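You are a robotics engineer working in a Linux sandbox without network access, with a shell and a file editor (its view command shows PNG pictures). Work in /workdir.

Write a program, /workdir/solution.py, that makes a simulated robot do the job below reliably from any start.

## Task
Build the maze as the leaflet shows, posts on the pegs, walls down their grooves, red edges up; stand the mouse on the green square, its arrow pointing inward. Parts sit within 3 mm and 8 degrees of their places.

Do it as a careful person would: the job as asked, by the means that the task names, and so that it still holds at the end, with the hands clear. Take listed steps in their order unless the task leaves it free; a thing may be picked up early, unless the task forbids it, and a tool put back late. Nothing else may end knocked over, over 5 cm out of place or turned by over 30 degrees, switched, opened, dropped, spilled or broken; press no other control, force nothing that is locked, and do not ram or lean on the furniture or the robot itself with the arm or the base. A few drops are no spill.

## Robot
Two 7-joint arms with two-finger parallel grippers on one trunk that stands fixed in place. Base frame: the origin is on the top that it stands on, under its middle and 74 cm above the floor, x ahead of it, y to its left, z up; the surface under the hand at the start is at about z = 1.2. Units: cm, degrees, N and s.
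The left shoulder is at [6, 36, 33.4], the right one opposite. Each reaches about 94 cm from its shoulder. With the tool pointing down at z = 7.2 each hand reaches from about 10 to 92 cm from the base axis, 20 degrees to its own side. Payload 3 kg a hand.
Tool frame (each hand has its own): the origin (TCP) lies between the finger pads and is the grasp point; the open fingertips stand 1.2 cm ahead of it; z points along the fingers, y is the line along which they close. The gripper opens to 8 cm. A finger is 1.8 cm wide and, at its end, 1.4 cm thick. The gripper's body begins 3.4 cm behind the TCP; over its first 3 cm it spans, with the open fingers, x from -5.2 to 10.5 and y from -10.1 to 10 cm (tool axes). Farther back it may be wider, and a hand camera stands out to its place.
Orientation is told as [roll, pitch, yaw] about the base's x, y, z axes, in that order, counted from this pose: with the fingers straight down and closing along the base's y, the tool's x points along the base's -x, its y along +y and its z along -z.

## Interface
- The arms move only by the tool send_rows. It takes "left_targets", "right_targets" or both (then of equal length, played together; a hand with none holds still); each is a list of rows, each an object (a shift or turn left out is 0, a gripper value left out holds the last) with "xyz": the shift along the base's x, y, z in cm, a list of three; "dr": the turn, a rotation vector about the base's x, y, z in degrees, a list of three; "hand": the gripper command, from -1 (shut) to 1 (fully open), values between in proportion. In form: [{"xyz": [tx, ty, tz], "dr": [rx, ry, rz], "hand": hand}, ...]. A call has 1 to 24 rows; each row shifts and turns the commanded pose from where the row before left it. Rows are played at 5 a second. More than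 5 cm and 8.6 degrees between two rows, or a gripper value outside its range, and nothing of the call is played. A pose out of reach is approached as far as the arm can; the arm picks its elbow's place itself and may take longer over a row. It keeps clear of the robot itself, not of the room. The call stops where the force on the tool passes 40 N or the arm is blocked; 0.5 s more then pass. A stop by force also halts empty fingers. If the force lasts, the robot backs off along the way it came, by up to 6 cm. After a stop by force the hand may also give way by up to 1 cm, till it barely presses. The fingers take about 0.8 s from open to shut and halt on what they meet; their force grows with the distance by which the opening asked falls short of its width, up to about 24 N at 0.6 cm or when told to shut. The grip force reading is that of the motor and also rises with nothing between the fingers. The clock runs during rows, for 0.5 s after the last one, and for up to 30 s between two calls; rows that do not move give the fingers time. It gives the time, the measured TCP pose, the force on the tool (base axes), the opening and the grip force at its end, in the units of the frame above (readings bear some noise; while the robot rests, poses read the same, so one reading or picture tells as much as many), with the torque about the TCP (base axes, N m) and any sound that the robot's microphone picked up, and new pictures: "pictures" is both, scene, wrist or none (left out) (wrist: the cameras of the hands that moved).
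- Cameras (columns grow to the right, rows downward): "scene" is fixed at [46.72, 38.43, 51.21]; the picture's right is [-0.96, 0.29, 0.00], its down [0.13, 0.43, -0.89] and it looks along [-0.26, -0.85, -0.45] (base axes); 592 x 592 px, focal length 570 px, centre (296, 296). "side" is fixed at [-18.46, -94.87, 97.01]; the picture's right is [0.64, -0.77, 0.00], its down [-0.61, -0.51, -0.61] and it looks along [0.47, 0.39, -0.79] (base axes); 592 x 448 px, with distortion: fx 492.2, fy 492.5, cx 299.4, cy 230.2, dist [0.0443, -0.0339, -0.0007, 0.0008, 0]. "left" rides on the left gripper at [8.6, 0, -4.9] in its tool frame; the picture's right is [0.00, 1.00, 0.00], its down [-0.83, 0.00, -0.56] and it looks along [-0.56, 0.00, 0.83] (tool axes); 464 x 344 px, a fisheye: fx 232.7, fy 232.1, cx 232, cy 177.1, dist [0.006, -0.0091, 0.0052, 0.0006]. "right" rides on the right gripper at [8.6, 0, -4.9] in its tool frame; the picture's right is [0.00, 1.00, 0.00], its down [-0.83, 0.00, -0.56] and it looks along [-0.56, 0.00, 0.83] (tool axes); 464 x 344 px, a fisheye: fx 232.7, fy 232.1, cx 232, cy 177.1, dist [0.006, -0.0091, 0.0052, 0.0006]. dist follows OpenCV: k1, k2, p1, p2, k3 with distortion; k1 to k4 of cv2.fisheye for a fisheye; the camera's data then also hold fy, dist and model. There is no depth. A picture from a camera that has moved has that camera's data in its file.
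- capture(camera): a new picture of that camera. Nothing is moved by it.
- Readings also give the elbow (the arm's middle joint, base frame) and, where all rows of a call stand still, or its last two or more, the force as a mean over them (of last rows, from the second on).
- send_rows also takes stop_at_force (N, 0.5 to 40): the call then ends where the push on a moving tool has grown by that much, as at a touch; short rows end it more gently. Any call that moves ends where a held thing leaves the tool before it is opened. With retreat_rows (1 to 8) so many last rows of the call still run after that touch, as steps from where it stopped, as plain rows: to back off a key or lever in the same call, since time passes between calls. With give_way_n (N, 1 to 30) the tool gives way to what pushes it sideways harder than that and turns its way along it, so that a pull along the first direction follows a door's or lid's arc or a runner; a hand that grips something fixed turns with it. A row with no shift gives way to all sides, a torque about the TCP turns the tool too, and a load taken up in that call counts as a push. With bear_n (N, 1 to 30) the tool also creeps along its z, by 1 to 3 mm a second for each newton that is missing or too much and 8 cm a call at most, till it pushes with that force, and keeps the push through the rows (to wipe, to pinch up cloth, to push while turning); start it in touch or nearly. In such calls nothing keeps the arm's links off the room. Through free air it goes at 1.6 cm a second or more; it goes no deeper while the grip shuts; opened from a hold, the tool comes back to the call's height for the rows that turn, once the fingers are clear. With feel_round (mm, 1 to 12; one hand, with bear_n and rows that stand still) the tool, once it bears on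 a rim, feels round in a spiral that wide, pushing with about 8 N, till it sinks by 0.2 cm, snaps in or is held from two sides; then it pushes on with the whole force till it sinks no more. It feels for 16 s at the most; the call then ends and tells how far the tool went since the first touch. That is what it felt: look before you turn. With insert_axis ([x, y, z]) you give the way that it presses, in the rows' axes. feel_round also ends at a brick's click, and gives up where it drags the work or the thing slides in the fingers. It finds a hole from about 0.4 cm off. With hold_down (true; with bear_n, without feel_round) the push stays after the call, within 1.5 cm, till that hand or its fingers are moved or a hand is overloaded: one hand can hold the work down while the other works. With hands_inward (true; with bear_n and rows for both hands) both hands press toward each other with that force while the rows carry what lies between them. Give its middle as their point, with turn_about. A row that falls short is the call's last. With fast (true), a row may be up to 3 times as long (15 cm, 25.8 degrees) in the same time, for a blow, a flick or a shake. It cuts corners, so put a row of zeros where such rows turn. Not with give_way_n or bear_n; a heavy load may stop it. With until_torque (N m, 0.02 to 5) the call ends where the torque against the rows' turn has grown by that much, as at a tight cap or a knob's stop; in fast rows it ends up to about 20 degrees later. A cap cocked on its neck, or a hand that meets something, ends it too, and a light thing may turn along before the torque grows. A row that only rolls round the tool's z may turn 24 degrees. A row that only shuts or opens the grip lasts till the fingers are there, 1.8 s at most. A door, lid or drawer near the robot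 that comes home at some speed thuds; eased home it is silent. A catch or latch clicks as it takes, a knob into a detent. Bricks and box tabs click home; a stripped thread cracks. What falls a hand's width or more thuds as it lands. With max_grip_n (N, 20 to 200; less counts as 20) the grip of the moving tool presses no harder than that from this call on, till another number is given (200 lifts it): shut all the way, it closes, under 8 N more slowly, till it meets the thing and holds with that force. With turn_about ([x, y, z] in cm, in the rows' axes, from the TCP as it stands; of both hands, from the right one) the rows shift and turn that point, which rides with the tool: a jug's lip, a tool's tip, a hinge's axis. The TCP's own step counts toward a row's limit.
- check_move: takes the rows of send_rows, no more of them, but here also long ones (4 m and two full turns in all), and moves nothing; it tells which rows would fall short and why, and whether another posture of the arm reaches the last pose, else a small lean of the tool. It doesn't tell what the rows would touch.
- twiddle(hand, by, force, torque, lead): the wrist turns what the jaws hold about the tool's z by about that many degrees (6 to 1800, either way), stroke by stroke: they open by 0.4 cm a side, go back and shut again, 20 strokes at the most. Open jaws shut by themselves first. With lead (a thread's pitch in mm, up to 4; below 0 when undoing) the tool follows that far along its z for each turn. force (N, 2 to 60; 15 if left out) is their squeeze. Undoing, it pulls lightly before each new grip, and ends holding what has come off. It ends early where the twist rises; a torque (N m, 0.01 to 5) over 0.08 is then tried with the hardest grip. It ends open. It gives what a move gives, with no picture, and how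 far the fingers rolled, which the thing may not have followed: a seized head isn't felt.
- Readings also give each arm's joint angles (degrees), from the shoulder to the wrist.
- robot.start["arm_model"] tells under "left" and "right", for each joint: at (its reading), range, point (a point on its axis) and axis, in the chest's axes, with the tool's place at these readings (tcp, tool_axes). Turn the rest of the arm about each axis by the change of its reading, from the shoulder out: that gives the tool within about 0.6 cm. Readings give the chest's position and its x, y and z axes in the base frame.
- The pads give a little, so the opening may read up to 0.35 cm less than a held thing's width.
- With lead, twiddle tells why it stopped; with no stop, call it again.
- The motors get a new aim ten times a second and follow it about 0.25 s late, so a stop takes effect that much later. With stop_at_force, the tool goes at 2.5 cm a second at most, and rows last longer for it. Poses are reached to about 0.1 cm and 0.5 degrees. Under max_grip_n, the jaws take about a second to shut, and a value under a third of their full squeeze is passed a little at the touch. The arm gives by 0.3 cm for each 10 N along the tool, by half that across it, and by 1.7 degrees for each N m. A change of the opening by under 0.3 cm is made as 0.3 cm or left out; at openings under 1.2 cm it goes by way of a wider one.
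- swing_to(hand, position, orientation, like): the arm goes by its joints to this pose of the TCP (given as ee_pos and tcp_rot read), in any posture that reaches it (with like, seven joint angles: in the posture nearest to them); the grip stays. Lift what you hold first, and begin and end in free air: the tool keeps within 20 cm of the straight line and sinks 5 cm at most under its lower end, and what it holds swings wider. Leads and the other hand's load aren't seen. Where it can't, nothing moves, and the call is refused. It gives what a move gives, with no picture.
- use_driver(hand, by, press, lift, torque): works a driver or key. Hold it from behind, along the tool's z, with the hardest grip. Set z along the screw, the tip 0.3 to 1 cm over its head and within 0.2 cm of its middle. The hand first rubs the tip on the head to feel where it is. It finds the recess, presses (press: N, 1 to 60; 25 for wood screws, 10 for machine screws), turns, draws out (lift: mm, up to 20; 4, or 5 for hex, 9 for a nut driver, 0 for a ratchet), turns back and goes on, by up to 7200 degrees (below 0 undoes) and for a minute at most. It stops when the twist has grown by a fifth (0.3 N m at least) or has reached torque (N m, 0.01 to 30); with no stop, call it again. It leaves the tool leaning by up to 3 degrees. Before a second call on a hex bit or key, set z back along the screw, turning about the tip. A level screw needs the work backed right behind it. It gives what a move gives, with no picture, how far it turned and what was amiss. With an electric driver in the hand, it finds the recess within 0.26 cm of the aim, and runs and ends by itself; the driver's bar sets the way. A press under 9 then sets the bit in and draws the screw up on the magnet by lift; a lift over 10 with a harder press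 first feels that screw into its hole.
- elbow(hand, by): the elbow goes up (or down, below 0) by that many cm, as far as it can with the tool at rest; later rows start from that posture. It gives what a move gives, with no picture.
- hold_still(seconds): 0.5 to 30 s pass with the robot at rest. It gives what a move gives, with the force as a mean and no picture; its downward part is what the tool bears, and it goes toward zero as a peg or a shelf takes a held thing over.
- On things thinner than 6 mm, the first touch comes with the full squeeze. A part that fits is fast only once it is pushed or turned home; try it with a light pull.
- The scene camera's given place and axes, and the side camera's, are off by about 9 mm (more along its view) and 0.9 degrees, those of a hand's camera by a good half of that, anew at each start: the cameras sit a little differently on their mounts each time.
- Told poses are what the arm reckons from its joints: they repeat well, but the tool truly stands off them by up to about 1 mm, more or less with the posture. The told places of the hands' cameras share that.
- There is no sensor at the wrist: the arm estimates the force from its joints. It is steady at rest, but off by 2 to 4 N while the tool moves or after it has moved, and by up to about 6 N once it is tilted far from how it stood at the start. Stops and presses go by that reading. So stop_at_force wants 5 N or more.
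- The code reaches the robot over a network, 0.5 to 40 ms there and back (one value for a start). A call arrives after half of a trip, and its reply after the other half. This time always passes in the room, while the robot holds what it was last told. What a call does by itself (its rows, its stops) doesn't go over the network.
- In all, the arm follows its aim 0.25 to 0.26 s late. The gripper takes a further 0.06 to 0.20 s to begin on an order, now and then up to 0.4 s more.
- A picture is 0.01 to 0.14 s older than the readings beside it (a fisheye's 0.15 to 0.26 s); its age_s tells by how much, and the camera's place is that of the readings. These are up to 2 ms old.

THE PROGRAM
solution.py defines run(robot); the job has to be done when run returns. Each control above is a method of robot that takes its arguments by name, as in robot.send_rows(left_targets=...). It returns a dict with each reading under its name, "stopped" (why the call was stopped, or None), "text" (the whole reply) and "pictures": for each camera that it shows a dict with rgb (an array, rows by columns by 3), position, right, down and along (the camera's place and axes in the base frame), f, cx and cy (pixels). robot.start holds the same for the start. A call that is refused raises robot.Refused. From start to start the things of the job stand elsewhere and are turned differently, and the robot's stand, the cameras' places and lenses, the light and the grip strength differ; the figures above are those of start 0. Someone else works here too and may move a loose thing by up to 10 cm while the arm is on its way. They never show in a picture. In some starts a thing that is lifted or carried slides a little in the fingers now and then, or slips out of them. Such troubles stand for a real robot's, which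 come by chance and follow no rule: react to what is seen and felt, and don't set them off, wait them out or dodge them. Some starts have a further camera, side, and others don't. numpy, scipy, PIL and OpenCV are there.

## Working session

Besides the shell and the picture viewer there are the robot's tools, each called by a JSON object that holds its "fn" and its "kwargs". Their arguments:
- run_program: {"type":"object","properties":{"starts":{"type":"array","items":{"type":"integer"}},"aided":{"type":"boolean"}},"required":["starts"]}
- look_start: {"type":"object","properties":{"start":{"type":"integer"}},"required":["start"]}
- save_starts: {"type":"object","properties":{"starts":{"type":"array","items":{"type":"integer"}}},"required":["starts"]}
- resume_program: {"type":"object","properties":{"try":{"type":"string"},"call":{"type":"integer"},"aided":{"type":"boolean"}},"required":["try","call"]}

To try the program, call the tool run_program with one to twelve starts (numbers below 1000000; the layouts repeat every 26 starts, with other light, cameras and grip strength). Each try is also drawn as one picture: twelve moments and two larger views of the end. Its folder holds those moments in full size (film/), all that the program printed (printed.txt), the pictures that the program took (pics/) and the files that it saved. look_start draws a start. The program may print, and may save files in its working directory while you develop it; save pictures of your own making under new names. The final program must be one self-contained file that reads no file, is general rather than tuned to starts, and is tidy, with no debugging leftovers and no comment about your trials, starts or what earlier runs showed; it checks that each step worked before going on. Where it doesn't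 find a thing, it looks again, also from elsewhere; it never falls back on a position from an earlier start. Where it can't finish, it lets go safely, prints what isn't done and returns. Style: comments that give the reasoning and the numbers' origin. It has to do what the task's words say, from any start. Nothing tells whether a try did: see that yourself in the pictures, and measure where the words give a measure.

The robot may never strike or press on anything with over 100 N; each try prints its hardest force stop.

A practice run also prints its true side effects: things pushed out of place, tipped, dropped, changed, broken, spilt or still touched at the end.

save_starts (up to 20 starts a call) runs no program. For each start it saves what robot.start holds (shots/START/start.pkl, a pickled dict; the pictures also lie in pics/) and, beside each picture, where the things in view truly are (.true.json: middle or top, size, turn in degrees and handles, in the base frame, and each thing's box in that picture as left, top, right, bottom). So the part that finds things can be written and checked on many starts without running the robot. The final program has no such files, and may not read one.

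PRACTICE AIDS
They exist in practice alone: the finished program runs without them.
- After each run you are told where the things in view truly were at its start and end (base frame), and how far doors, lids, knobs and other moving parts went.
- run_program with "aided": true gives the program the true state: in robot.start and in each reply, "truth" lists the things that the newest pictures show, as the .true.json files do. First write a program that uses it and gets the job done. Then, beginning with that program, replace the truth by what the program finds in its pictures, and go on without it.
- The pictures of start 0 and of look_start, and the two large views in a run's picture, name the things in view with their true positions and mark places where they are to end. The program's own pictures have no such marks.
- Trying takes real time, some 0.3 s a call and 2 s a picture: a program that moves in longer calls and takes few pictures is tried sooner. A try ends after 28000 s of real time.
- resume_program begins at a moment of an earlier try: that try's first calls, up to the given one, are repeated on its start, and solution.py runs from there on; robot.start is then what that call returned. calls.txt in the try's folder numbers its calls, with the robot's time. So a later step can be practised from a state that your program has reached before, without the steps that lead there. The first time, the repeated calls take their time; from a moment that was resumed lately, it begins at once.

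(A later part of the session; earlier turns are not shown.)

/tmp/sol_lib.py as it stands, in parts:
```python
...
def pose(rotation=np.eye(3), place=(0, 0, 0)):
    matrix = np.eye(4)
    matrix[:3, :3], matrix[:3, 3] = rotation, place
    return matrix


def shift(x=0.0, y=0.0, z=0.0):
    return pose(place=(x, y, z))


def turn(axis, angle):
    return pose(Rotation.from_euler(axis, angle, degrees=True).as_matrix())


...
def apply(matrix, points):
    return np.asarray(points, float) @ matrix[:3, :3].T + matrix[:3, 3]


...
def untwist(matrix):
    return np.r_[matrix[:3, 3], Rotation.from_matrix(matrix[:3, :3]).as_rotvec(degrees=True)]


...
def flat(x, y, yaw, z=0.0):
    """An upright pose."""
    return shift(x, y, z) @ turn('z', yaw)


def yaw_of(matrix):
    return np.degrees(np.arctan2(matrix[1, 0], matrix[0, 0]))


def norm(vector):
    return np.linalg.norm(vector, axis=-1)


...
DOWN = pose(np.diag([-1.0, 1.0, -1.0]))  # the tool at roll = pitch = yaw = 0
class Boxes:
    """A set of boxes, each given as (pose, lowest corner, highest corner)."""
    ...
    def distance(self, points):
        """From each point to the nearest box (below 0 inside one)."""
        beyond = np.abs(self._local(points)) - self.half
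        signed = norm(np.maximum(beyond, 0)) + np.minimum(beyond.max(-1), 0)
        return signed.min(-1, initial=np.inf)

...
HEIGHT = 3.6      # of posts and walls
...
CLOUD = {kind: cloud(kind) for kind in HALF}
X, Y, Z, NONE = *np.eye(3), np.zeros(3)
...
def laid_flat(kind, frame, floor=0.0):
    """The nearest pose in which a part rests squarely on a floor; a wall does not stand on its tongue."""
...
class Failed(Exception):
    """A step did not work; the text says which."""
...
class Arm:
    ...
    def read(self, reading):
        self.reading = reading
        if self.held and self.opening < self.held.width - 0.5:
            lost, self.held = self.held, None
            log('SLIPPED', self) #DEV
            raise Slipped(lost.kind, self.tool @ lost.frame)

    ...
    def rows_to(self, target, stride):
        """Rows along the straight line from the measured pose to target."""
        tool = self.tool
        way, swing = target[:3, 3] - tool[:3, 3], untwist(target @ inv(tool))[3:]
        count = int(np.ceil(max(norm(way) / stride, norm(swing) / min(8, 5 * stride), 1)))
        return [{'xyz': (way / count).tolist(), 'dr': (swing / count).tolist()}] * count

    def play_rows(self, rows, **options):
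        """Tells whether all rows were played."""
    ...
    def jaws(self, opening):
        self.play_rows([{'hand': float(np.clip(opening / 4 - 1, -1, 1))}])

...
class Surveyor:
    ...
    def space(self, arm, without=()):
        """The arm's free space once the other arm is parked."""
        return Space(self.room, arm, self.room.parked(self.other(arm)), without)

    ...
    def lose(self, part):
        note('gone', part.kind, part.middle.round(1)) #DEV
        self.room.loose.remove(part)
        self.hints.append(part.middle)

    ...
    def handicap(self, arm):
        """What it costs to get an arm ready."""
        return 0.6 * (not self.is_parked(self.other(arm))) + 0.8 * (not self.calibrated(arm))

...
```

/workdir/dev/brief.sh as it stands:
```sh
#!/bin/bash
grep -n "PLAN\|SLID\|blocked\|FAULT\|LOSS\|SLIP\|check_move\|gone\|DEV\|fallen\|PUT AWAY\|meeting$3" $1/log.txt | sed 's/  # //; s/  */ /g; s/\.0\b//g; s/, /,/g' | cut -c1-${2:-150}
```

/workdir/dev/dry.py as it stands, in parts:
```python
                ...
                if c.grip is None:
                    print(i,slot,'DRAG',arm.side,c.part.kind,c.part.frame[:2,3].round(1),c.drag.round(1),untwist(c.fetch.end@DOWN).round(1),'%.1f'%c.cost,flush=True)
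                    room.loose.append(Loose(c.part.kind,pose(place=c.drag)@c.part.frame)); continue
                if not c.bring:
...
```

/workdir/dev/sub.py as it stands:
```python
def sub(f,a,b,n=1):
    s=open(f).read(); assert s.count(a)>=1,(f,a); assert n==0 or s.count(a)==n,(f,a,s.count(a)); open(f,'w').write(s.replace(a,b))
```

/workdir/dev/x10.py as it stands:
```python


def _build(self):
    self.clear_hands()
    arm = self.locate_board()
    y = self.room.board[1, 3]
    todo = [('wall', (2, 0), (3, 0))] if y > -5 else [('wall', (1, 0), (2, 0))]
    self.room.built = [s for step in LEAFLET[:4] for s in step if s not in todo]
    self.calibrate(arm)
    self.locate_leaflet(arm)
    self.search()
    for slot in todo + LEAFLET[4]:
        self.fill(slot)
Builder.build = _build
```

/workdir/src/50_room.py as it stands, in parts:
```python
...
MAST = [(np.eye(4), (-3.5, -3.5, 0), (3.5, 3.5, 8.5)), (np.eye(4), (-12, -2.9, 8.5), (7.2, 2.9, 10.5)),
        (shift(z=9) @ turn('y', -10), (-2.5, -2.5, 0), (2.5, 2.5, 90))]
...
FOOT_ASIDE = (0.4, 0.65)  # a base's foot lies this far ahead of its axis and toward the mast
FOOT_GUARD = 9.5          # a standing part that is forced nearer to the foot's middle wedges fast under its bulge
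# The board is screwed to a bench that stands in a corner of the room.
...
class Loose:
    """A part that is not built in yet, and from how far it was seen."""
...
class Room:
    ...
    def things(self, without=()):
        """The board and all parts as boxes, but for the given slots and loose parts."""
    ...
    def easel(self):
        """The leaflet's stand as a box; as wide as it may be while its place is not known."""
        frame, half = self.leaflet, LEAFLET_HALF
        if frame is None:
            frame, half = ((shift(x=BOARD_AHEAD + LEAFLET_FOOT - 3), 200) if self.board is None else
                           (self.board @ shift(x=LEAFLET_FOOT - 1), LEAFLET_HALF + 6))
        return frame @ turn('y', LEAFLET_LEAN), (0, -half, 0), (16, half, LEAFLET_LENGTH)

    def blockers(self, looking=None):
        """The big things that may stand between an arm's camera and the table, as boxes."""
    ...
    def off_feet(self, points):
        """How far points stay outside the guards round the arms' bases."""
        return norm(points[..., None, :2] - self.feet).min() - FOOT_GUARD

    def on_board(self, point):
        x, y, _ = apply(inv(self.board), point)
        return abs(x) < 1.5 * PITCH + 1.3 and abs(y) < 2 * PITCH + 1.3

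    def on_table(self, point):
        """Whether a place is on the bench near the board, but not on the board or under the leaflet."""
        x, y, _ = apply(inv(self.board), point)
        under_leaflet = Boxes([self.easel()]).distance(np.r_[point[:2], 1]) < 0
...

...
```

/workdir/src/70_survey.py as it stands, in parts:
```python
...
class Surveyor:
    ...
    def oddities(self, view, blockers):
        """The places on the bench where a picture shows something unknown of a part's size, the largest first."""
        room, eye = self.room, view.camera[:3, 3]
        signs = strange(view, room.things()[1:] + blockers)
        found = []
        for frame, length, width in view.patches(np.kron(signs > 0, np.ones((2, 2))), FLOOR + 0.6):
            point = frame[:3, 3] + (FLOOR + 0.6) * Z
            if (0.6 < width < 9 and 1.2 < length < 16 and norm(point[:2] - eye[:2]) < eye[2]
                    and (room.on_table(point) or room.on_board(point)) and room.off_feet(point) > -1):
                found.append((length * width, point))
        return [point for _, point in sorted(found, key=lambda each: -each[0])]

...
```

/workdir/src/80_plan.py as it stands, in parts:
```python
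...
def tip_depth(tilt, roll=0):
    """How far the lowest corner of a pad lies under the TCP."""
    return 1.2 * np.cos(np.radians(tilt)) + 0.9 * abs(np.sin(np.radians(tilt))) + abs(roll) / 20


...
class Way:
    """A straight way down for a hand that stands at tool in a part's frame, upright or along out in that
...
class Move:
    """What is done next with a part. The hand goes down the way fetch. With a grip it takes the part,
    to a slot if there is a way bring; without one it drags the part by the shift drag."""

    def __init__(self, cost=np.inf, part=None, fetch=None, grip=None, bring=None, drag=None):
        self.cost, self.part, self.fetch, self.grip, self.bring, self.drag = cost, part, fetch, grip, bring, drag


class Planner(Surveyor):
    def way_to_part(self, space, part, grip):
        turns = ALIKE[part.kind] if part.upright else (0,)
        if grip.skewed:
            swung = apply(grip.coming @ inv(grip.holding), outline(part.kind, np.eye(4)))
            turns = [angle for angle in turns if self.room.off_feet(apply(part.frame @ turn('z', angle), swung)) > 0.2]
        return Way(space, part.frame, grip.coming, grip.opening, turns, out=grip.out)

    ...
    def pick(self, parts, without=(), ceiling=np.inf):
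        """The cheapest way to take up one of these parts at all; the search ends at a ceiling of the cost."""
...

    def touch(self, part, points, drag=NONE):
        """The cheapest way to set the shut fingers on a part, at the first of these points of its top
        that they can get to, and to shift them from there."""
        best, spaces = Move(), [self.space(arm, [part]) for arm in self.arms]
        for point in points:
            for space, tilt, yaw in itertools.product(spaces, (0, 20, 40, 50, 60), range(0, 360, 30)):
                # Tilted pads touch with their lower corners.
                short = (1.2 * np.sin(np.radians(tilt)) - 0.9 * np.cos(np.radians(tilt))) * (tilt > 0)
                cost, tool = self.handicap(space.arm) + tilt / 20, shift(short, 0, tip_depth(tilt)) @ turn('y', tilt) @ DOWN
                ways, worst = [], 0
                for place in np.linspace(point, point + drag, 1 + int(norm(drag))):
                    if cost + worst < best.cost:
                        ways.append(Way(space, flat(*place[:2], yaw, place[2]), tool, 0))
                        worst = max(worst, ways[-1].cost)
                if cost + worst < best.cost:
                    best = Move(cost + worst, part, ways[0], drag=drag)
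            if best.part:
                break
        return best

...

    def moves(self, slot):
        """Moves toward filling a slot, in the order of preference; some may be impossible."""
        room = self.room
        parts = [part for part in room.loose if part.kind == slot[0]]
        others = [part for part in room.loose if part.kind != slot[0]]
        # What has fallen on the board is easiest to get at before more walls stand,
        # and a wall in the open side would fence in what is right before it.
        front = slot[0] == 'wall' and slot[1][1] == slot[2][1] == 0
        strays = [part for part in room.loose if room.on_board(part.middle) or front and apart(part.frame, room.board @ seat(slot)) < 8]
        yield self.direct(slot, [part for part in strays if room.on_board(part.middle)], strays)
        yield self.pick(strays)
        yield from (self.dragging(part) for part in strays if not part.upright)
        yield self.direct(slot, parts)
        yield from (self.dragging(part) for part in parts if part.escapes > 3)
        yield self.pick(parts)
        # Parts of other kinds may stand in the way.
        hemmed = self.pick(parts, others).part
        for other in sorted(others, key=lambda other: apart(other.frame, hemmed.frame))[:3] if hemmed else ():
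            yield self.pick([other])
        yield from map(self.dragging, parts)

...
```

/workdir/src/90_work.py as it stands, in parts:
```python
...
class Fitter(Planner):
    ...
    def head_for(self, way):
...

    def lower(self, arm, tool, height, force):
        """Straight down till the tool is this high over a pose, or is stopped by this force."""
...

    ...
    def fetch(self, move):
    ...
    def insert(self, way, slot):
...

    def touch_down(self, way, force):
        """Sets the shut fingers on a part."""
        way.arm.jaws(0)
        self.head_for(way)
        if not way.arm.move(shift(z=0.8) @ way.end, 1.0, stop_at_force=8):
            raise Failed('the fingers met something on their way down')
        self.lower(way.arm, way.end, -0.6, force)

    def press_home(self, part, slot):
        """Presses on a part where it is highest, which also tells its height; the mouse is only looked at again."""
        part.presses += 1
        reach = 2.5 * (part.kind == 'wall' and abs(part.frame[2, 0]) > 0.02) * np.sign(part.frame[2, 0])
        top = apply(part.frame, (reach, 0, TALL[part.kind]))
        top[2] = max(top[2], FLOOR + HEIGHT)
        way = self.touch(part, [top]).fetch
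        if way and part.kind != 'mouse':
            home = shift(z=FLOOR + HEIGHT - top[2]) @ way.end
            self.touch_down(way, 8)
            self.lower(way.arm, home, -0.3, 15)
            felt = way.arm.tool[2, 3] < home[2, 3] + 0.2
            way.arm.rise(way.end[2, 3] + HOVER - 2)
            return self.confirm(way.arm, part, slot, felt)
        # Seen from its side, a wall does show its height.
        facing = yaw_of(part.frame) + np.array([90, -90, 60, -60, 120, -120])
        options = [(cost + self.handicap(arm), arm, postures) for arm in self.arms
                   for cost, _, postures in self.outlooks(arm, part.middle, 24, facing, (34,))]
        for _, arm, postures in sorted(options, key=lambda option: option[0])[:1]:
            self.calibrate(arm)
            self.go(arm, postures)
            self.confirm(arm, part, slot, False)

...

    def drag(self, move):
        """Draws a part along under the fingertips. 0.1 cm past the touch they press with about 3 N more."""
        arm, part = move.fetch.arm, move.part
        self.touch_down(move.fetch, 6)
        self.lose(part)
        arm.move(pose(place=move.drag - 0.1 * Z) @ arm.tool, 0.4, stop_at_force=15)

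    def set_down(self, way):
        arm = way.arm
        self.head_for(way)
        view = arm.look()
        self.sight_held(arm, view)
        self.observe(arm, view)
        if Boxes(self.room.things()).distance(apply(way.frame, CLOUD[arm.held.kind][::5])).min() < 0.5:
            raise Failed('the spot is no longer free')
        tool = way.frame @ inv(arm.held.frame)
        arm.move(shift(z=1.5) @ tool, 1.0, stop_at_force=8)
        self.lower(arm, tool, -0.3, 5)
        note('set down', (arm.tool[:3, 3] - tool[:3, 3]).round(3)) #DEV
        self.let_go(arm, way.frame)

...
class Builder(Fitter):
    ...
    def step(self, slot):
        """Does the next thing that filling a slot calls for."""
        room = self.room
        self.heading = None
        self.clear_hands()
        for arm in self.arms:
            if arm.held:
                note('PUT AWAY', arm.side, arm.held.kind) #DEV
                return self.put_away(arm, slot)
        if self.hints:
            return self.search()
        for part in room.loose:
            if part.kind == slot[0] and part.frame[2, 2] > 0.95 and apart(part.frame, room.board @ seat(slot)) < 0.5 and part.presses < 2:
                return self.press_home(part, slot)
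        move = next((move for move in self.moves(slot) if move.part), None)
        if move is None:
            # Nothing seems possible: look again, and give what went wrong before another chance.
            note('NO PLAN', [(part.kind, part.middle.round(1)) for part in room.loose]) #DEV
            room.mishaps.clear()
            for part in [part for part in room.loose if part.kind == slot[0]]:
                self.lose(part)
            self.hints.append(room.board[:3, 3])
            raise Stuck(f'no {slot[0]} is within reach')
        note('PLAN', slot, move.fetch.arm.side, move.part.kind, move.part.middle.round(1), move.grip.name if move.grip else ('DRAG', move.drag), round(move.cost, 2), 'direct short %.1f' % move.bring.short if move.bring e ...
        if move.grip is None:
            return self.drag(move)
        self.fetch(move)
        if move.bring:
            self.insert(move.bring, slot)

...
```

{"fn": "resume_program", "kwargs": {"try": "runs/023_start68", "call": 505}}

```text
start 68: the program ran to its end; ended at 1860 s after 327 calls; force stops 0; side effects: none; picture: runs/024_start68/film.png
truly, at the start (base frame, cm): maze post middle [12.3, -3.7, 1.8], turned -129.0 degrees; maze post middle [38.9, 41.8, 1.8], turned 137.0 degrees; maze post middle [56.1, -25.2, 1.8], turned -89.0 degrees; maze post middle [39.1, 25.6, 1.8], turned 106.0 degrees; maze post middle [51.6, -45.5, 1.8], turned 178.0 degrees; maze post middle [24.2, 28.1, 1.8], turned -168.0 degrees; maze wall middle [47.4, 42.9, 1.8], turned 131.0 degrees; maze wall middle [20.6, -19.8, 1.8], turned -173.0 degrees; maze wall middle [14.1, 18.9, 1.8], turned -97.0 degrees; maze wall middle [26.0, -43.9, 1.8], turned 65.0 degrees; maze wall middle [16.8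, 35.0, 1.8], turned -98.0 degrees; maze wall middle [21.5, -29.4, 1.8], turned -50.0 degrees; maze wall middle [46.2, 23.8, 1.8], turned 158.0 degrees; maze wall middle [40.7, -28.4, 1.8], turned -68.0 degrees; maze wall middle [6.5, 15.3, 1.8], turned 12.0 degrees; robot mouse middle [34.2, -28.7, 1.1], turned 8.0 degrees
truly, at the end (base frame, cm): maze post middle [41.2, 1.4, 3.0], turned -90.0 degrees; maze post middle [31.6, -8.2, 3.0], turned -90.0 degrees; maze post middle [41.2, -8.2, 3.0], turned 90.0 degrees; maze post middle [31.6, 11.0, 3.0], turned 91.0 degrees; maze post middle [31.6, 1.4, 3.0], turned 90.0 degrees; maze post middle [41.2, 11.0, 3.0], turned 175.0 degrees; maze wall middle [41.2, -3.4, 3.0], turned 90.0 degrees; maze wall middle [46.1, -8.3, 3.0], turned 0.0 degrees; maze wall middle [26.8, 11.0, 3.0], turned 180.0 degrees; maze wall middle [36.3, 11.1, 3.0], turned 0.0 degrees; maze wall middle [16.8, 35.3, 1.8], turned -98.0 degrees; maze wall middle [22.0, -13.0, 3.0], turned 90.0 degrees; maze wall middle [31.6, -12.9, 3.0], turned 90.0 degrees; maze wall middle [36.5, 1.4, 3.0], turned -180.0 degrees; maze wall middle [22.0, 6.1, 3.0], turned -90.0 degrees; robot mouse middle [34.2, -28.7, 1.1], turned 8.0 degrees
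Not finished: the wall would not go in. Still to be put in: wall at [(2, 0), (3, 0)], mouse at [(0.5, 0.5)]
```

{"fn": "resume_program", "kwargs": {"try": "runs/023_start57", "call": 422}}

```text
start 57: the program ran to its end; ended at 814 s after 124 calls; force stops 0; side effects: none; picture: runs/025_start57/film.png
truly, at the start (base frame, cm): maze post middle [41.8, -52.3, 1.8], turned 157.0 degrees; maze post middle [53.5, -5.0, 1.8], turned 71.0 degrees; maze post middle [5.7, -59.5, 1.8], turned 101.0 degrees; maze post middle [28.3, -3.8, 1.8], turned -62.0 degrees; maze post middle [24.7, -75.7, 1.8], turned 76.0 degrees; maze post middle [38.2, -0.7, 1.8], turned -132.0 degrees; maze wall middle [20.2, -3.0, 1.8], turned 175.0 degrees; maze wall middle [26.4, -56.2, 1.8], turned 177.0 degrees; maze wall middle [59.4, 7.0, 1.8], turned 12.0 degrees; maze wall middle [12.1, -23.7, 1.8], turned 137.0 degrees; maze wall middle [30.6, 3.7, 1.8], turned -52.0 degrees; maze wall middle [41.1, -73.5, 1.8], turned 9.0 degrees; maze wall middle [43.5, 2.9, 1.8], turned -94.0 degrees; maze wall middle [17.8, -46.8, 1.8], turned -125.0 degrees; maze wall middle [29.8, 12.6, 1.8], turned -134.0 degrees; robot mouse middle [39.0, -62.1, 1.1], turned 129.0 degrees
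truly, at the end (base frame, cm): maze post middle [41.2, -38.2, 3.0], turned -90.0 degrees; maze post middle [41.2, -28.6, 3.0], turned -90.0 degrees; maze post middle [41.2, -19.0, 3.0], turned 180.0 degrees; maze post middle [31.6, -28.6, 3.0], turned 180.0 degrees; maze post middle [31.6, -19.0, 3.0], turned -180.0 degrees; maze post middle [31.6, -38.2, 3.0], turned -180.0 degrees; maze wall middle [36.4, -18.9, 3.0], turned 0.0 degrees; maze wall middle [22.0, -43.0, 3.0], turned 90.0 degrees; maze wall middle [36.4, -28.6, 3.0], turned 0.0 degrees; maze wall middle [22.1, -23.7, 3.0], turned 90.0 degrees; maze wall middle [26.8, -19.0, 3.0], turned 180.0 degrees; maze wall middle [31.7, -43.0, 3.0], turned -90.0 degrees; maze wall middle [46.1, -38.2, 3.0], turned -180.0 degrees; maze wall middle [22.0, -33.3, 3.0], turned 90.0 degrees; maze wall middle [41.2, -33.4, 3.0], turned 90.0 degrees; robot mouse middle [26.8, -14.2, 2.3], turned -90.0 degrees
```

```bash
cd /workdir; grep -n -A12 "PLAN" runs/025_start57/log.txt | cut -c1-210 | head -40; echo; bash dev/brief.sh runs/024_start68 170 | head -12;  grep -n -A9 "PLAN" runs/024_start68/log.txt | cut -c1-250 | head -50
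```

```text
34:  # PLAN ('wall', (1, 0), (2, 0)) right wall [ 12.1 -23.8   1.8] ('DRAG', array([-8.85250581,  8.10142832,  0.        ])) -0.26 relay
35-    610.9 r rows [38.55, -57.66, 33.12] [-0.1, 34.7, 60.4] F[-2.8, -0.1, 0.8] w0.0 g15.4 j[-14, -24, -4, 146, -38, 71, -62] 
36-    612.9 r swing(1) [14.94, -25.9, 11.55] [0.0, 50.0, 60.3] F[-1.2, -2.8, -1.5] w0.0 g16.3 j[23, -9, 34, 170, 0, 67, -6] 
37-    615.7 r rows [14.99, -25.95, 5.81] [0.4, 50.0, 59.9] F[-3.9, -1.1, 0.5] w0.0 g15.6 j[20, 9, 30, 168, -13, 55, 4] 
38-    617.8 r rows [15.02, -25.92, 5.08] [0.4, 50.0, 59.9] F[-1.7, -2.0, 0.6] w0.0 g15.8 j[20, 12, 29, 167, -15, 54, 6] STOP stopped in row 8 (right hand): the force on the tool changed by as much as was asked
39-  # gone wall [ 12.1 -23.8   1.8]
40-    623.1 r rows [8.03, -19.78, 5.07] [0.3, 50.0, 59.9] F[-1.5, -2.8, -0.9] w0.0 g15.8 j[27, 16, 40, 164, -2, 54, 13] 
41-    625.1 r rows [5.98, -17.9, 5.05] [0.3, 50.0, 59.9] F[-0.4, -3.2, -1.7] w0.0 g16.2 j[30, 18, 42, 162, 1, 54, 15] 
42-    626.2 r rows [6.0, -17.94, 9.36] [0.3, 49.8, 59.8] F[-1.2, -0.8, -3.2] w0.0 g15.5 j[27, 4, 50, 163, 12, 63, 7] 
43-    628.2 r swing(0) [14.25, -19.78, 21.1] [0.2, 34.9, 60.2] F[-2.1, -1.7, -2.4] w0.0 g15.4 j[35, -37, 29, 167, 14, 82, -12] 
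44-  # view v006 cpu 58
45-  #   seen wall [ 11.93 -23.62  -0.  ] 137.2 1.0
46-  # new wall [ 11.9 -23.6  -0. ] 137
47:  # PLAN ('wall', (1, 0), (2, 0)) right wall [ 11.9 -23.6   1.8] ('DRAG', array([-8.80798225,  8.14981281,  0.        ])) -0.31 relay
48-    659.9 r rows [14.25, -19.78, 21.09] [0.2, 35.0, 60.1] F[-2.1, -1.5, -2.5] w0.0 g15.5 j[35, -36, 29, 167, 14, 82, -12] 
49-    662.2 r swing(0) [14.77, -25.72, 11.54] [-0.1, 50.1, 60.1] F[1.0, -2.1, -0.9] w0.0 g15.6 j[29, -8, 27, 170, -1, 67, -5] 
50-    665.0 r rows [14.7, -25.81, 5.87] [0.2, 50.0, 60.0] F[-0.3, -1.0, -0.4] w0.0 g15.6 j[27, 9, 25, 168, -11, 55, 3] 
51-    667.3 r rows [14.72, -25.82, 5.07] [0.2, 49.9, 60.0] F[-1.3, -1.7, 0.4] w0.0 g15.2 j[27, 11, 24, 167, -12, 53, 5] STOP stopped in row 8 (right hand): the force on the tool changed by as much as was asked
52-  # gone wall [ 11.9 -23.6   1.8]
53-    672.6 r rows [8.0, -19.61, 5.06] [0.2, 49.9, 59.9] F[-1.2, -3.5, -1.5] w0.0 g16.0 j[34, 15, 35, 164, 1, 54, 11] 
54-    674.5 r rows [6.01, -17.82, 5.03] [0.2, 49.9, 60.0] F[-0.8, -3.6, -1.9] w0.0 g15.1 j[36, 16, 37, 162, 4, 54, 13] 
55-    675.6 r rows [6.04, -17.82, 9.33] [0.2, 49.8, 60.0] F[-1.7, -2.6, -4.0] w0.0 g16.1 j[34, 4, 42, 163, 13, 63, 7] 
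56-    677.6 r swing(0) [13.96, -19.7, 21.07] [0.1, 34.9, 60.0] F[-2.3, -0.7, -2.8] w0.0 g15.4 j[39, -36, 26, 168, 13, 82, -10] 
57-  # view v007 cpu 120
58-  #   seen wall [ 11.67 -23.36  -0.  ] 137.3 1.0
59-  # new wall [ 11.7 -23.4  -0. ] 137
60:  # PLAN ('wall', (1, 0), (2, 0)) left wall [ 11.7 -23.4   1.8] ([1.8, 0.0, 2.8], [0.0, 1.0, 0.0], 24, 22, -17) 6.83 relay
61-    691.4 l rows [20.22, 75.37, 49.59] [-0.1, 0.1, 24.9] F[0.0, -0.1, 1.9] w2.0 g0.1 j[-66, -25, -3, 120, -1, 85, -44] 
62-    693.6 r swing(0) [38.3, -36.14, 34.31] [7.3, 15.4, 21.6] F[-3.3, -0.6, -1.2] w0.0 g15.5 j[-15, -30, 13, 144, 6, 83, -28] 
63-    695.8 r swing(2) [20.24, -75.38, 49.71] [0.0, 0.0, -24.8] F[1.0, 1.2, 0.5] w0.0 g15.6 j[-67, -25, -2, 120, -1, 85, -44] 
64-    697.9 l swing(2) [60.62, 43.44, 35.38] [9.3, 32.1, -81.9] F[1.2, 1.3, 1.0] w2.0 g0.1 j[-27, -2, 28, 122, -37, 61, -65] 
65-    700.5 l swing(0) [29.94, -20.72, 23.13] [0.0, 34.4, 149.9] F[-1.3, -0.7, 0.4] w2.0 g0.0 j[17, 20, 54, 124, -73, 36, -86] 
66-  # view v008 cpu 131
67-  # board share 0.827037773359841 [ 36.9  -28.57  -0.14   0.04  -0.13   0.16]
68-  # adjust [ 3.6449e+01 -2.8671e+01  0.0000e+00  0.0000e+00  0.0000e+00 -1.7000e-02] [-0.166 -0.23   0.01  -0.509 -0.049  0.094  0.239  0.279 -0.14  -0.092
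69-  0.097  0.176] [ 0.  0. -0. -0.  0.  0.]
70-    704.1 l swing(0) [36.07, -21.23, 23.17] [-0.1, 17.3, -149.9] F[0.7, 0.7, 0.7] w2.0 g0.0 j[27, 33, 48, 99, -45, 69, -59] 
71-  # view v009 cpu 131
72-  # board share 0.8726899383983573 [ 3.646e+01 -2.875e+01 -1.000e-02  3.000e-02  6.000e-02 -7.000e-02]
--

40:PLAN ('wall',(2,0),(3,0)) left wall [16.8 35.2 1.8] ('DRAG',array([1.09144708,7.92519673,0. ])) 7.58 relay
47:gone wall [16.8 35.2 1.8]
69:PLAN ('wall',(2,0),(3,0)) left wall [16.7 35.2 1.8] ('DRAG',array([1.14080549,7.91824241,0. ])) 4.65 relay
74:gone wall [16.7 35.2 1.8]
92:PLAN ('wall',(2,0),(3,0)) left wall [16.7 35.1 1.8] ('DRAG',array([1.09652045,7.92449638,0. ])) 4.75 relay
97:gone wall [16.7 35.1 1.8]
115:PLAN ('wall',(2,0),(3,0)) left wall [16.7 35.1 1.8] ('DRAG',array([1.09355049,7.92490677,0. ])) 4.76 relay
120:gone wall [16.7 35.1 1.8]
138:PLAN ('wall',(2,0),(3,0)) left wall [16.7 35.1 1.8] ('DRAG',array([1.12126488,7.92103308,0. ])) 4.71 relay
143:gone wall [16.7 35.1 1.8]
161:PLAN ('wall',(2,0),(3,0)) left wall [16.6 35.1 1.8] ('DRAG',array([1.10559753,7.92323508,0. ])) 4.82 relay
166:gone wall [16.6 35.1 1.8]
40:  # PLAN ('wall', (2, 0), (3, 0)) left wall [16.8 35.2  1.8] ('DRAG', array([1.09144708, 7.92519673, 0.        ])) 7.58 relay
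41-    760.6 l rows [20.4, 75.33, 49.63] [-0.1, 0.0, 25.0] F[0.3, -2.6, 0.0] w0.0 g23.1 j[-67, -25, -2, 120, -1, 85, -44] 
42-    764.0 r swing(1) [47.25, -43.31, 49.68] [0.2, 0.0, 0.1] F[-1.5, 0.2, -0.8] w1.65 g0.1 j[-9, -25, -1, 120, 0, 85, -10] 
43-    766.8 l swing(4) [35.42, 51.57, 28.79] [-5.5, 24.7, 4.4] F[1.2, -1.3, -0.1] w0.0 g22.6 j[-73, -26, 44, 143, 10, 82, -34] 
44-    769.0 l swing(1) [17.64, 37.18, 11.45] [-0.5, 59.9, -0.5] F[0.9, -0.3, 3.5] w0.0 g22.8 j[-87, -30, 98, 165, 25, 79, -27] 
45-    771.8 l rows [17.62, 37.27, 5.81] [0.4, 59.9, 0.2] F[1.5, 1.2, 3.6] w0.0 g23.8 j[-107, -36, 122, 162, 33, 71, -30] 
46-    774.0 l rows [17.65, 37.29, 5.0] [0.4, 59.9, 0.2] F[0.5, 0.4, 4.4] w0.0 g22.8 j[-109, -37, 125, 161, 34, 70, -31] STOP stopped in row 8 (left hand): the force on the tool changed by as much as was asked; the commanded pose now lies on the row'
47-  # gone wall [16.8 35.2  1.8]
48-    778.7 l rows [18.73, 45.26, 5.01] [0.4, 59.9, 0.2] F[0.3, 0.5, 3.0] w0.0 g23.2 j[-120, -45, 123, 158, 29, 67, -41] 
49-    779.8 l rows [18.73, 45.2, 9.27] [0.7, 60.0, 0.6] F[1.2, -0.1, 1.6] w0.0 g22.9 j[-110, -41, 110, 161, 23, 72, -39] 
--
69:  # PLAN ('wall', (2, 0), (3, 0)) left wall [16.7 35.2  1.8] ('DRAG', array([1.14080549, 7.91824241, 0.        ])) 4.65 relay
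70-    824.4 l rows [21.19, 35.4, 21.18] [0.3, 34.2, 0.0] F[2.1, -1.5, 2.7] w0.0 g22.8 j[-23, -45, 28, 172, 15, 85, -14] 
71-    826.4 l swing(3) [17.77, 38.78, 11.5] [0.2, 59.9, 0.2] F[0.4, 0.2, 3.1] w0.0 g23.5 j[-39, 0, 33, 166, -6, 73, -1] 
72-    829.2 l rows [17.74, 38.66, 5.77] [-0.7, 60.1, -0.5] F[0.2, -0.4, 2.5] w0.0 g23.2 j[-40, 18, 29, 163, -16, 64, 8] 
73-    831.3 l rows [17.76, 38.69, 5.01] [-0.6, 60.1, -0.5] F[-0.1, 0.7, 3.9] w0.0 g22.7 j[-40, 20, 28, 162, -18, 63, 10] STOP stopped in row 8 (left hand): the force on the tool changed by as much as was asked; the commanded pose now lies on the row
74-  # gone wall [16.7 35.2  1.8]
75-    836.0 l rows [18.83, 46.63, 4.97] [-0.7, 60.0, -0.4] F[1.2, 0.8, 2.5] w0.0 g22.7 j[-44, 20, 19, 157, -28, 66, 4] 
76-    837.1 l rows [18.84, 46.62, 9.34] [-0.7, 59.9, -0.5] F[0.2, -0.7, 2.1] w0.0 g22.9 j[-44, 9, 21, 160, -22, 72, -2] 
77-    840.1 l swing(2) [20.39, 75.35, 49.58] [0.1, 0.1, 24.9] F[-0.1, -1.4, 0.1] w0.0 g23.1 j[-67, -25, -2, 120, -1, 85, -44] 
78-    842.0 r swing(1) [41.14, -31.46, 32.5] [-0.3, 34.3, 0.1] F[0.6, 0.8, 0.4] w1.65 g0.1 j[-3, -11, 8, 130, 4, 95, 4] 
--
92:  # PLAN ('wall', (2, 0), (3, 0)) left wall [16.7 35.1  1.8] ('DRAG', array([1.09652045, 7.92449638, 0.        ])) 4.75 relay
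93-    881.0 l rows [40.04, 32.51, 32.24] [0.0, 34.3, -29.5] F[0.6, -2.6, 1.5] w0.0 g23.5 j[-33, -19, 42, 134, -2, 92, -26] 
94-    883.4 l swing(2) [17.77, 38.73, 11.47] [-0.2, 60.0, 0.0] F[0.8, 0.2, 2.0] w0.0 g23.7 j[-41, 1, 35, 166, -6, 73, -1] 
95-    886.2 l rows [17.75, 38.66, 5.76] [-0.2, 60.1, -0.1] F[0.8, 0.4, 2.8] w0.0 g22.7 j[-45, 18, 33, 163, -18, 64, 10] 
96-    888.4 l rows [17.79, 38.67, 5.02] [-0.2, 60.1, -0.1] F[0.2, 0.3, 3.5] w0.0 g23.2 j[-44, 20, 31, 162, -20, 63, 11] STOP stopped in row 8 (left hand): the force on the tool changed by as much as was asked; the commanded pose now lies on the row'
97-  # gone wall [16.7 35.1  1.8]
98-    893.1 l rows [18.81, 46.6, 4.93] [-0.2, 60.0, 0.0] F[1.3, -0.2, 2.8] w0.0 g23.0 j[-47, 20, 22, 157, -29, 67, 6] 
99-    894.3 l rows [18.87, 46.6, 9.34] [-0.2, 59.9, -0.1] F[-0.3, 0.7, 0.7] w0.0 g23.6 j[-48, 10, 25, 160, -23, 72, -1] 
100-    896.6 l swing(1) [20.27, 75.4, 49.75] [0.0, 0.1, 25.0] F[0.8, -2.5, 0.4] w0.0 g22.9 j[-71, -25, 1, 120, 0, 85, -45] 
101-    897.9 r swing(1) [41.18, -31.38, 32.43] [-0.4, 34.3, 0.0] F[0.4, -0.4, 0.5] w1.65 g0.1 j[-3, -11, 8, 130, 4, 95, 4] 
--
115:  # PLAN ('wall', (2, 0), (3, 0)) left wall [16.7 35.1  1.8] ('DRAG', array([1.09355049, 7.92490677, 0.        ])) 4.76 relay
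116-    935.8 l rows [40.05, 32.45, 32.25] [0.2, 34.1, -29.8] F[1.8, -1.8, 0.4] w0.0 g23.4 j[-38, -21, 47, 134, 0, 92, -28] 
117-    937.5 l swing(1) [17.83, 38.67, 11.51] [0.5, 60.2, 0.6] F[1.1, 0.9, 3.1] w0.0 g23.5 j[-40, 1, 34, 166, -6, 73, -1] 
118-    940.3 l rows [17.73, 38.64, 5.71] [-0.8, 59.9, -0.6] F[0.3, -0.7, 2.3] w0.0 g23.2 j[-40, 17, 28, 163, -16, 63, 8] 
119-    942.3 l rows [17.76, 38.69, 4.99] [-0.8, 59.9, -0.6] F[0.9, 0.0, 2.7] w0.0 g22.7 j[-39, 19, 27, 163, -17, 62, 9] STOP stopped in row 8 (left hand): the force on the tool changed by as much as was asked; the commanded pose now lies on the row'
120-  # gone wall [16.7 35.1  1.8]
121-    947.0 l rows [18.8, 46.64, 4.93] [-0.9, 59.8, -0.6] F[-0.2, -0.6, 1.9] w0.0 g23.3 j[-43, 20, 18, 158, -27, 66, 4] 
122-    948.2 l rows [18.78, 46.63, 9.37] [-0.9, 59.8, -0.7] F[1.9, -0.8, 1.9] w0.0 g22.7 j[-43, 9, 20, 160, -22, 71, -2] 
123-    951.1 l swing(3) [20.35, 75.34, 49.57] [-0.2, 0.2, 24.8] F[1.7, -1.7, 0.5] w0.0 g23.4 j[-67, -25, -2, 120, -1, 85, -44] 
124-    953.0 r swing(1) [41.18, -31.41, 32.51] [-0.5, 34.0, -0.4] F[-0.6, 0.4, -0.5] w1.65 g0.0 j[-2, -11, 8, 130, 4, 95, 4] 
--
138:  # PLAN ('wall', (2, 0), (3, 0)) left wall [16.7 35.1  1.8] ('DRAG', array([1.12126488, 7.92103308, 0.        ])) 4.71 relay
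139-    992.2 l rows [40.0, 32.46, 32.2] [0.3, 34.3, -29.6] F[1.5, 0.7, 0.3] w0.0 g23.0 j[-33, -20, 42, 134, -2, 92, -26] 
140-    993.9 l swing(1) [17.72, 38.65, 11.48] [-0.4, 59.9, -0.2] F[0.2, -0.5, 2.8] w0.0 g23.5 j[-41, 0, 35, 166, -5, 73, -1] 
141-    996.6 l rows [17.83, 38.62, 5.77] [0.0, 60.2, 0.1] F[0.5, 0.8, 1.7] w0.0 g22.8 j[-37, 17, 27, 163, -16, 64, 8] 
142-    998.8 l rows [17.81, 38.68, 5.02] [0.0, 60.2, 0.0] F[0.8, 0.3, 2.7] w0.0 g22.8 j[-37, 19, 26, 162, -17, 63, 9] STOP stopped in row 8 (left hand): the force on the tool changed by as much as was asked; the commanded pose now lies on the row's 
143-  # gone wall [16.7 35.1  1.8]
```

```bash
cd /workdir; export OMP_NUM_THREADS=1; cat > /tmp/e4.py <<'EOF'
import sys; sys.path.insert(0,'dev')
from sub import sub
f='src/80_plan.py'
s=open(f).read()
a=s.index("    def touch(self, part, point"); b=s.index("    def moves(self, slot)")
s=s[:a]+'''    def touch(self, part, points, stroke=NONE, beside=False):
        """The cheapest way to bring the tips of the shut fingers to the first of these points that
        they can get to, on a part's top or beside it, and to make a stroke from there."""
        best = Move()
        spaces = [(self.space(arm, [] if beside else [part]), self.space(arm, [part])) for arm in self.arms]
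        yaws = np.degrees(np.arctan2(stroke[1], stroke[0])) + np.arange(0, 360, 90 if beside else 30)
        for point in points:
            for (first, later), tilt, yaw in itertools.product(spaces, (0, 20, 40, 50, 60), yaws):
                # Of tilted pads, the lower corners count as the tips.
                short = (1.2 * np.sin(np.radians(tilt)) - 0.9 * np.cos(np.radians(tilt))) * (tilt > 0)
                cost, tool = self.handicap(first.arm) + tilt / 20, shift(short, 0, tip_depth(tilt)) @ turn('y', tilt) @ DOWN
                ways, worst = [], 0
                for place in np.linspace(point, point + stroke, 1 + int(norm(stroke))):
                    if cost + worst < best.cost:
                        ways.append(Way(later if ways else first, flat(*place[:2], yaw, place[2]), tool, 0))
                        worst = max(worst, ways[-1].cost)
                if cost + worst < best.cost:
                    best = Move(cost + worst, part, ways[0], stroke=stroke, beside=beside)
            if best.part:
                break
        return best

    def slides(self, part):
        """The shifts that a part is free to make on its floor, as (cost, shift); the roomier their end the better."""
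        room, options = self.room, []
        around = Boxes(room.things([part])[1:] + room.blockers())
        bodies = Boxes(MAST + [room.easel()] + [(shift(*foot), (-7, -7, 0), (7, 7, 30)) for foot in room.feet])
        points = apply(part.frame, CLOUD[part.kind][::5])
        for length, heading in itertools.product((1.5, 3, 5, 8, 12), np.arange(0, 360, 22.5)):
            slide = apply(turn('z', yaw_of(part.frame) + heading), length * X)
            gaps = [min(around.distance(moving).min(), room.off_feet(moving))
                    for moving in np.linspace(points, points + slide, 2 + int(2 * length))]
            end = part.middle + slide
            same_floor = room.on_board(end) if room.on_board(part.middle) else room.on_table(end)
            if min(gaps) > min(gaps[0], 0.2) - 0.1 and same_floor:
                topples = part.upright and part.kind == 'wall' and heading % 180 != 0
                options.append((length / 10 + 10 * topples - min(gaps[-1], 4) - min(bodies.distance(end), 15) / 3, slide))
        return sorted(options, key=lambda option: option[0])

    def shoving(self, part):
        """A stroke that gets a part out of a tight place: to where it can be taken, or else to where it has more room."""
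        points, floor, best = apply(part.frame, CLOUD[part.kind]), self.room.floor(part.middle), Move()
        # Dragged, it follows best if pressed in its middle; of a wall only an end may be within reach.
        spots = [apply(part.frame, (x, 0, HEIGHT / 2)) for x in (0, 2, -2, 3.6, -3.6)] if part.kind == 'wall' else [part.middle]
        tops = [np.r_[spot[:2], points[norm(points[:, :2] - spot[:2]) < 0.9, 2].max()] for spot in spots]
        for cost, slide in self.slides(part)[:10]:
            # A push from behind is surer. The tips come down 2.1 cm from the part, 0.7 cm clear of it.
            ahead = slide / norm(slide)
            behind = part.middle + (((points - part.middle) @ ahead).min() - 2.1) * ahead
            starts = [np.r_[(behind + aside * np.cross(Z, ahead))[:2], floor + height]
                      for height in ((0.3, 1.7) if points[:, 2].max() > floor + 3 else (0.3,)) for aside in (0, 0.5, -0.5)]
            move = self.touch(part, starts, slide + 0.7 * ahead, beside=True)
            if not move.part:
                move, cost = self.touch(part, tops, slide), cost + 5
            move.cost += cost
            if move.cost < best.cost:
                there = Loose(part.kind, laid_flat(part.kind, pose(place=slide) @ part.frame, floor))
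                move.cost += self.pick([there], [part], min(best.cost - move.cost, 5 if there.upright else 16)).cost
                best = min(best, move, key=lambda each: each.cost)
        return best

'''+s[b:]
s=s.replace("self.dragging","self.shoving")
open(f,'w').write(s)
sub(f,'''    to a slot if there is a way bring; without one it drags the part by the shift drag."""

    def __init__(self, cost=np.inf, part=None, fetch=None, grip=None, bring=None, drag=None):
        self.cost, self.part, self.fetch, self.grip, self.bring, self.drag = cost, part, fetch, grip, bring, drag
''','''    to a slot if there is a way bring; without one it makes a stroke, from beside the part or on its top."""

    def __init__(self, cost=np.inf, part=None, fetch=None, grip=None, bring=None, stroke=None, beside=False):
        self.cost, self.part, self.fetch, self.grip, self.bring = cost, part, fetch, grip, bring
        self.stroke, self.beside = stroke, beside
''')
f='src/90_work.py'
s=open(f).read()
a=s.index("    def touch_down(self"); b=s.index("    def press_home(self")
s=s[:a]+'''    def reach_down(self, way):
        """Brings the shut fingers to 0.8 cm over the end of a way."""
        way.arm.jaws(0)
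        self.head_for(way)
        if not way.arm.move(shift(z=0.8) @ way.end, 1.0, stop_at_force=8):
            raise Failed('the fingers met something on their way down')

'''+s[b:]
a=s.index("    def drag(self, move)"); b=s.index("    def set_down(self")
s=s[:a]+'''    def shove(self, move):
        """Pushes a part along, or drags it under the fingertips; then it has to be found anew."""
        arm, way = move.fetch.arm, move.fetch
        self.reach_down(way)
        self.room.mishaps.append(self.heading)  # if it does not follow, another stroke is tried
        self.lose(move.part)
        self.lower(arm, way.end, 0 if move.beside else -0.6, 6)
        if move.beside:
            arm.move(pose(place=move.stroke) @ way.end, 0.4, stop_at_force=10)
            arm.move(pose(place=-0.7 * move.stroke / norm(move.stroke)) @ arm.tool)
        else:
            # The force reading may be 4 N off.
            arm.play_rows([{}] * 5 + arm.rows_to(pose(place=move.stroke) @ arm.tool, 0.5), bear_n=8, insert_axis=[0, 0, -1])

'''+s[b:]
open(f,'w').write(s)
sub(f,"""            self.touch_down(way, 8)
            self.lower(way.arm, home, -0.3, 15)""","""            self.reach_down(way)
            self.lower(way.arm, home, -0.3, 15)""")
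sub(f,"('DRAG', move.drag)","('PUSH' if move.beside else 'DRAG', move.stroke.round(1), untwist(move.fetch.end @ DOWN).round(1))")
sub(f,"return self.drag(move)","return self.shove(move)")
s=open('dev/dry.py').read()
s=s.replace("'DRAG'","'PUSH' if c.beside else 'DRAG'").replace("c.drag.round","c.stroke.round").replace("pose(place=c.drag)","pose(place=c.stroke*(1-0.7*c.beside/norm(c.stroke)))")
open('dev/dry.py','w').write(s)
EOF
python /tmp/e4.py; (timeout 560 python dev/dry.py 5 > /tmp/d1.txt 2>&1 &) ; timeout 560 python dev/dry.py 16 19; cat /tmp/d1.txt
```

```text
16 ('post', (2, 2)) left post [12.3 -3.7] ([0.0, 0.0, 2.9], [0.0, 1.0, 0.0], 48, 0, -10) 2.7 relay [32. 37.]
16 ('wall', (1, 0), (2, 0)) left wall [ 6.5 15.3] ([3.9, 0.0, 3.0], [0.0, 1.0, 0.0], 60, 0, 0) 6.7 direct short 2.0
16 ('wall', (2, 0), (3, 0)) PUSH left wall [16.8 35. ] [-0.3 -2.2  0. ] [18.3 41.2  3.1  4.2 59.9 -7.3] 7.8
16 ('wall', (2, 0), (3, 0)) PUSH left wall [16.6 33.5] [-0.3 -2.2  0. ] [18.1 39.7  3.1  4.2 59.9 -7.3] 8.1
16 ('wall', (2, 0), (3, 0)) PUSH left wall [16.4 32. ] [-0.3 -2.2  0. ] [18.3 38.2  3.1  4.2 59.9 -7.3] 8.0
16 ('wall', (2, 0), (3, 0)) DRAG left wall [16.2 30.5] [-1.1 -7.9  0. ] [ 15.8  26.7   5.1  29.6  43.8 -63.4] 6.5
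16 carries 21 cpu 194
19 ('wall', (2, 0), (3, 0)) right wall [4.  6.9] ([3.9, 0.0, 3.0], [0.0, 1.0, 0.0], 60, 0, 0) 7.2 direct short 2.0
19 ('wall', (3, 0), (4, 0)) right wall [51.3 -1.1] ([3.0, 0.0, 2.8], [0.0, 1.0, 0.0], 36, 0, 0) 5.8 direct short 1.4
19 ('wall', (1, 0), (2, 0)) DRAG left wall [ 18.8 -31.9] [0.5 1.4 0. ] [ 19.1 -31.8   5.1  -4.8  49.8  10.3] 11.2
19 ('wall', (1, 0), (2, 0)) PUSH left wall [ 19.3 -30.5] [-0.7 -2.1  0. ] [ 20.5 -24.2   3.1   3.3  19.8 -18.8] 5.2
19 ('wall', (1, 0), (2, 0)) DRAG left wall [ 18.8 -31.9] [0.5 1.4 0. ] [ 19.1 -31.8   5.1  -4.8  49.8  10.3] 10.9
19 ('wall', (1, 0), (2, 0)) PUSH left wall [ 19.3 -30.5] [-0.7 -2.1  0. ] [ 20.5 -24.2   3.1   3.3  19.8 -18.8] 5.2
19 ('wall', (1, 0), (2, 0)) DRAG left wall [ 18.8 -31.9] [0.5 1.4 0. ] [ 19.1 -31.8   5.1  -4.8  49.8  10.3] 10.9
19 ('wall', (1, 0), (2, 0)) FAILED loop [('wall', array([ 19.3, -30.5]))]
19 carries 19 cpu 296
5 ('wall', (2, 0), (3, 0)) right wall [ 17.8 -46.8] ([3.9, 0.0, 3.0], [0.0, 1.0, 0.0], 60, 0, 0) 7.4 direct short 2.0
5 ('wall', (1, 0), (2, 0)) DRAG right wall [ 12.1 -23.7] [-8.8  8.2  0. ] [ 15.  -25.9   5.1 -20.5  47.1  43.9] 3.6
5 carries 17 cpu 81
```

```bash
cd /workdir; export OMP_NUM_THREADS=1; cat > /tmp/e5.py <<'EOF'
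import sys; sys.path.insert(0,'dev')
from sub import sub
f='src/50_room.py'
sub(f,"FOOT_GUARD = 9.5 ","FOOT_GUARD = 9.0 ")
f='src/70_survey.py'
sub(f,"room.off_feet(point) > -1","room.off_feet(point) > -0.5")
f='src/80_plan.py'
sub(f,"swung)) > 0.2]","swung)) > 0.3]")
sub(f,"cost + 5\n","cost + 2\n")
sub(f,"""                move.cost += self.pick([there], [part], min(best.cost - move.cost, 5 if there.upright else 16)).cost
""","""                onward = self.pick([there], [part], min(best.cost - move.cost, 6 if there.upright else 16))
                move.cost += onward.cost if onward.part else 20
""")
sub(f,"min(around.distance(moving).min(), room.off_feet(moving))","min(around.distance(moving).min(), room.off_feet(moving) - 0.3)")
EOF
python /tmp/e5.py; (timeout 560 python dev/dry.py 5 19 > /tmp/d1.txt 2>&1 &) ; timeout 560 python dev/dry.py 16; sleep 20; cat /tmp/d1.txt
cat >> dev/x10.py <<'EOF'
_step = Builder.step; _count = [0]
def _limited(self, slot):
    _count[0] += 1
    if _count[0] > 8: raise RuntimeError('enough')
    return _step(self, slot)
Builder.step = _limited
EOF
python dev/build.py dev/x10.py
```

```text
16 ('post', (2, 2)) left post [12.3 -3.7] ([0.0, 0.0, 2.9], [0.0, 1.0, 0.0], 48, 0, -10) 2.7 relay [32. 37.]
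16 ('wall', (1, 0), (2, 0)) left wall [ 6.5 15.3] ([3.9, 0.0, 3.0], [0.0, 1.0, 0.0], 60, 0, 0) 6.7 direct short 2.0
16 ('wall', (2, 0), (3, 0)) DRAG left wall [16.8 35. ] [1.1 7.9 0. ] [ 17.8  38.8   5.  -11.5  59.2  19.9] 6.5
16 carries 18 cpu 100
5 ('wall', (2, 0), (3, 0)) right wall [ 17.8 -46.8] ([3.9, 0.0, 3.0], [0.0, 1.0, 0.0], 60, 0, 0) 7.4 direct short 2.0
5 ('wall', (1, 0), (2, 0)) right wall [ 12.1 -23.7] ([1.8, 0.0, 2.8], [0.0, 1.0, 0.0], 36, 18, -27) 6.1 relay [44. 19.]
5 carries 17 cpu 46
19 ('wall', (2, 0), (3, 0)) right wall [4.  6.9] ([3.9, 0.0, 3.0], [0.0, 1.0, 0.0], 60, 0, 0) 7.2 direct short 2.0
19 ('wall', (3, 0), (4, 0)) right wall [51.3 -1.1] ([3.0, 0.0, 2.8], [0.0, 1.0, 0.0], 36, 0, 0) 5.8 direct short 1.4
2215 lines
```

{"fn": "resume_program", "kwargs": {"try": "runs/023_start68", "call": 505}}

```text
start 68: the program ran to its end; ended at 869 s after 105 calls; force stops 0; side effects: none; picture: runs/026_start68/film.png
truly, at the start (base frame, cm): maze post middle [12.3, -3.7, 1.8], turned -129.0 degrees; maze post middle [38.9, 41.8, 1.8], turned 137.0 degrees; maze post middle [56.1, -25.2, 1.8], turned -89.0 degrees; maze post middle [39.1, 25.6, 1.8], turned 106.0 degrees; maze post middle [51.6, -45.5, 1.8], turned 178.0 degrees; maze post middle [24.2, 28.1, 1.8], turned -168.0 degrees; maze wall middle [47.4, 42.9, 1.8], turned 131.0 degrees; maze wall middle [20.6, -19.8, 1.8], turned -173.0 degrees; maze wall middle [14.1, 18.9, 1.8], turned -97.0 degrees; maze wall middle [26.0, -43.9, 1.8], turned 65.0 degrees; maze wall middle [16.8, 35.0, 1.8], turned -98.0 degrees; maze wall middle [21.5, -29.4, 1.8], turned -50.0 degrees; maze wall middle [46.2, 23.8, 1.8], turned 158.0 degrees; maze wall middle [40.7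, -28.4, 1.8], turned -68.0 degrees; maze wall middle [6.5, 15.3, 1.8], turned 12.0 degrees; robot mouse middle [34.2, -28.7, 1.1], turned 8.0 degrees
truly, at the end (base frame, cm): maze post middle [41.2, 1.4, 3.0], turned -90.0 degrees; maze post middle [31.6, -8.2, 3.0], turned -90.0 degrees; maze post middle [41.2, -8.2, 3.0], turned 90.0 degrees; maze post middle [31.6, 11.0, 3.0], turned 91.0 degrees; maze post middle [31.6, 1.4, 3.0], turned 90.0 degrees; maze post middle [41.2, 11.0, 3.0], turned 175.0 degrees; maze wall middle [41.2, -3.4, 3.0], turned 90.0 degrees; maze wall middle [46.1, -8.3, 3.0], turned 0.0 degrees; maze wall middle [26.8, 11.0, 3.0], turned 180.0 degrees; maze wall middle [36.3, 11.1, 3.0], turned 0.0 degrees; maze wall middle [22.0, -3.5, 3.0], turned 90.0 degrees; maze wall middle [22.0, -13.0, 3.0], turned 90.0 degrees; maze wall middle [31.6, -12.9, 3.0], turned 90.0 degrees; maze wall middle [36.5, 1.4, 3.0], turned -180.0 degrees; maze wall middle [22.0, 6.1, 3.0], turned -90.0 degrees; robot mouse middle [26.6, 15.8, 2.3], turned -91.0 degrees
```

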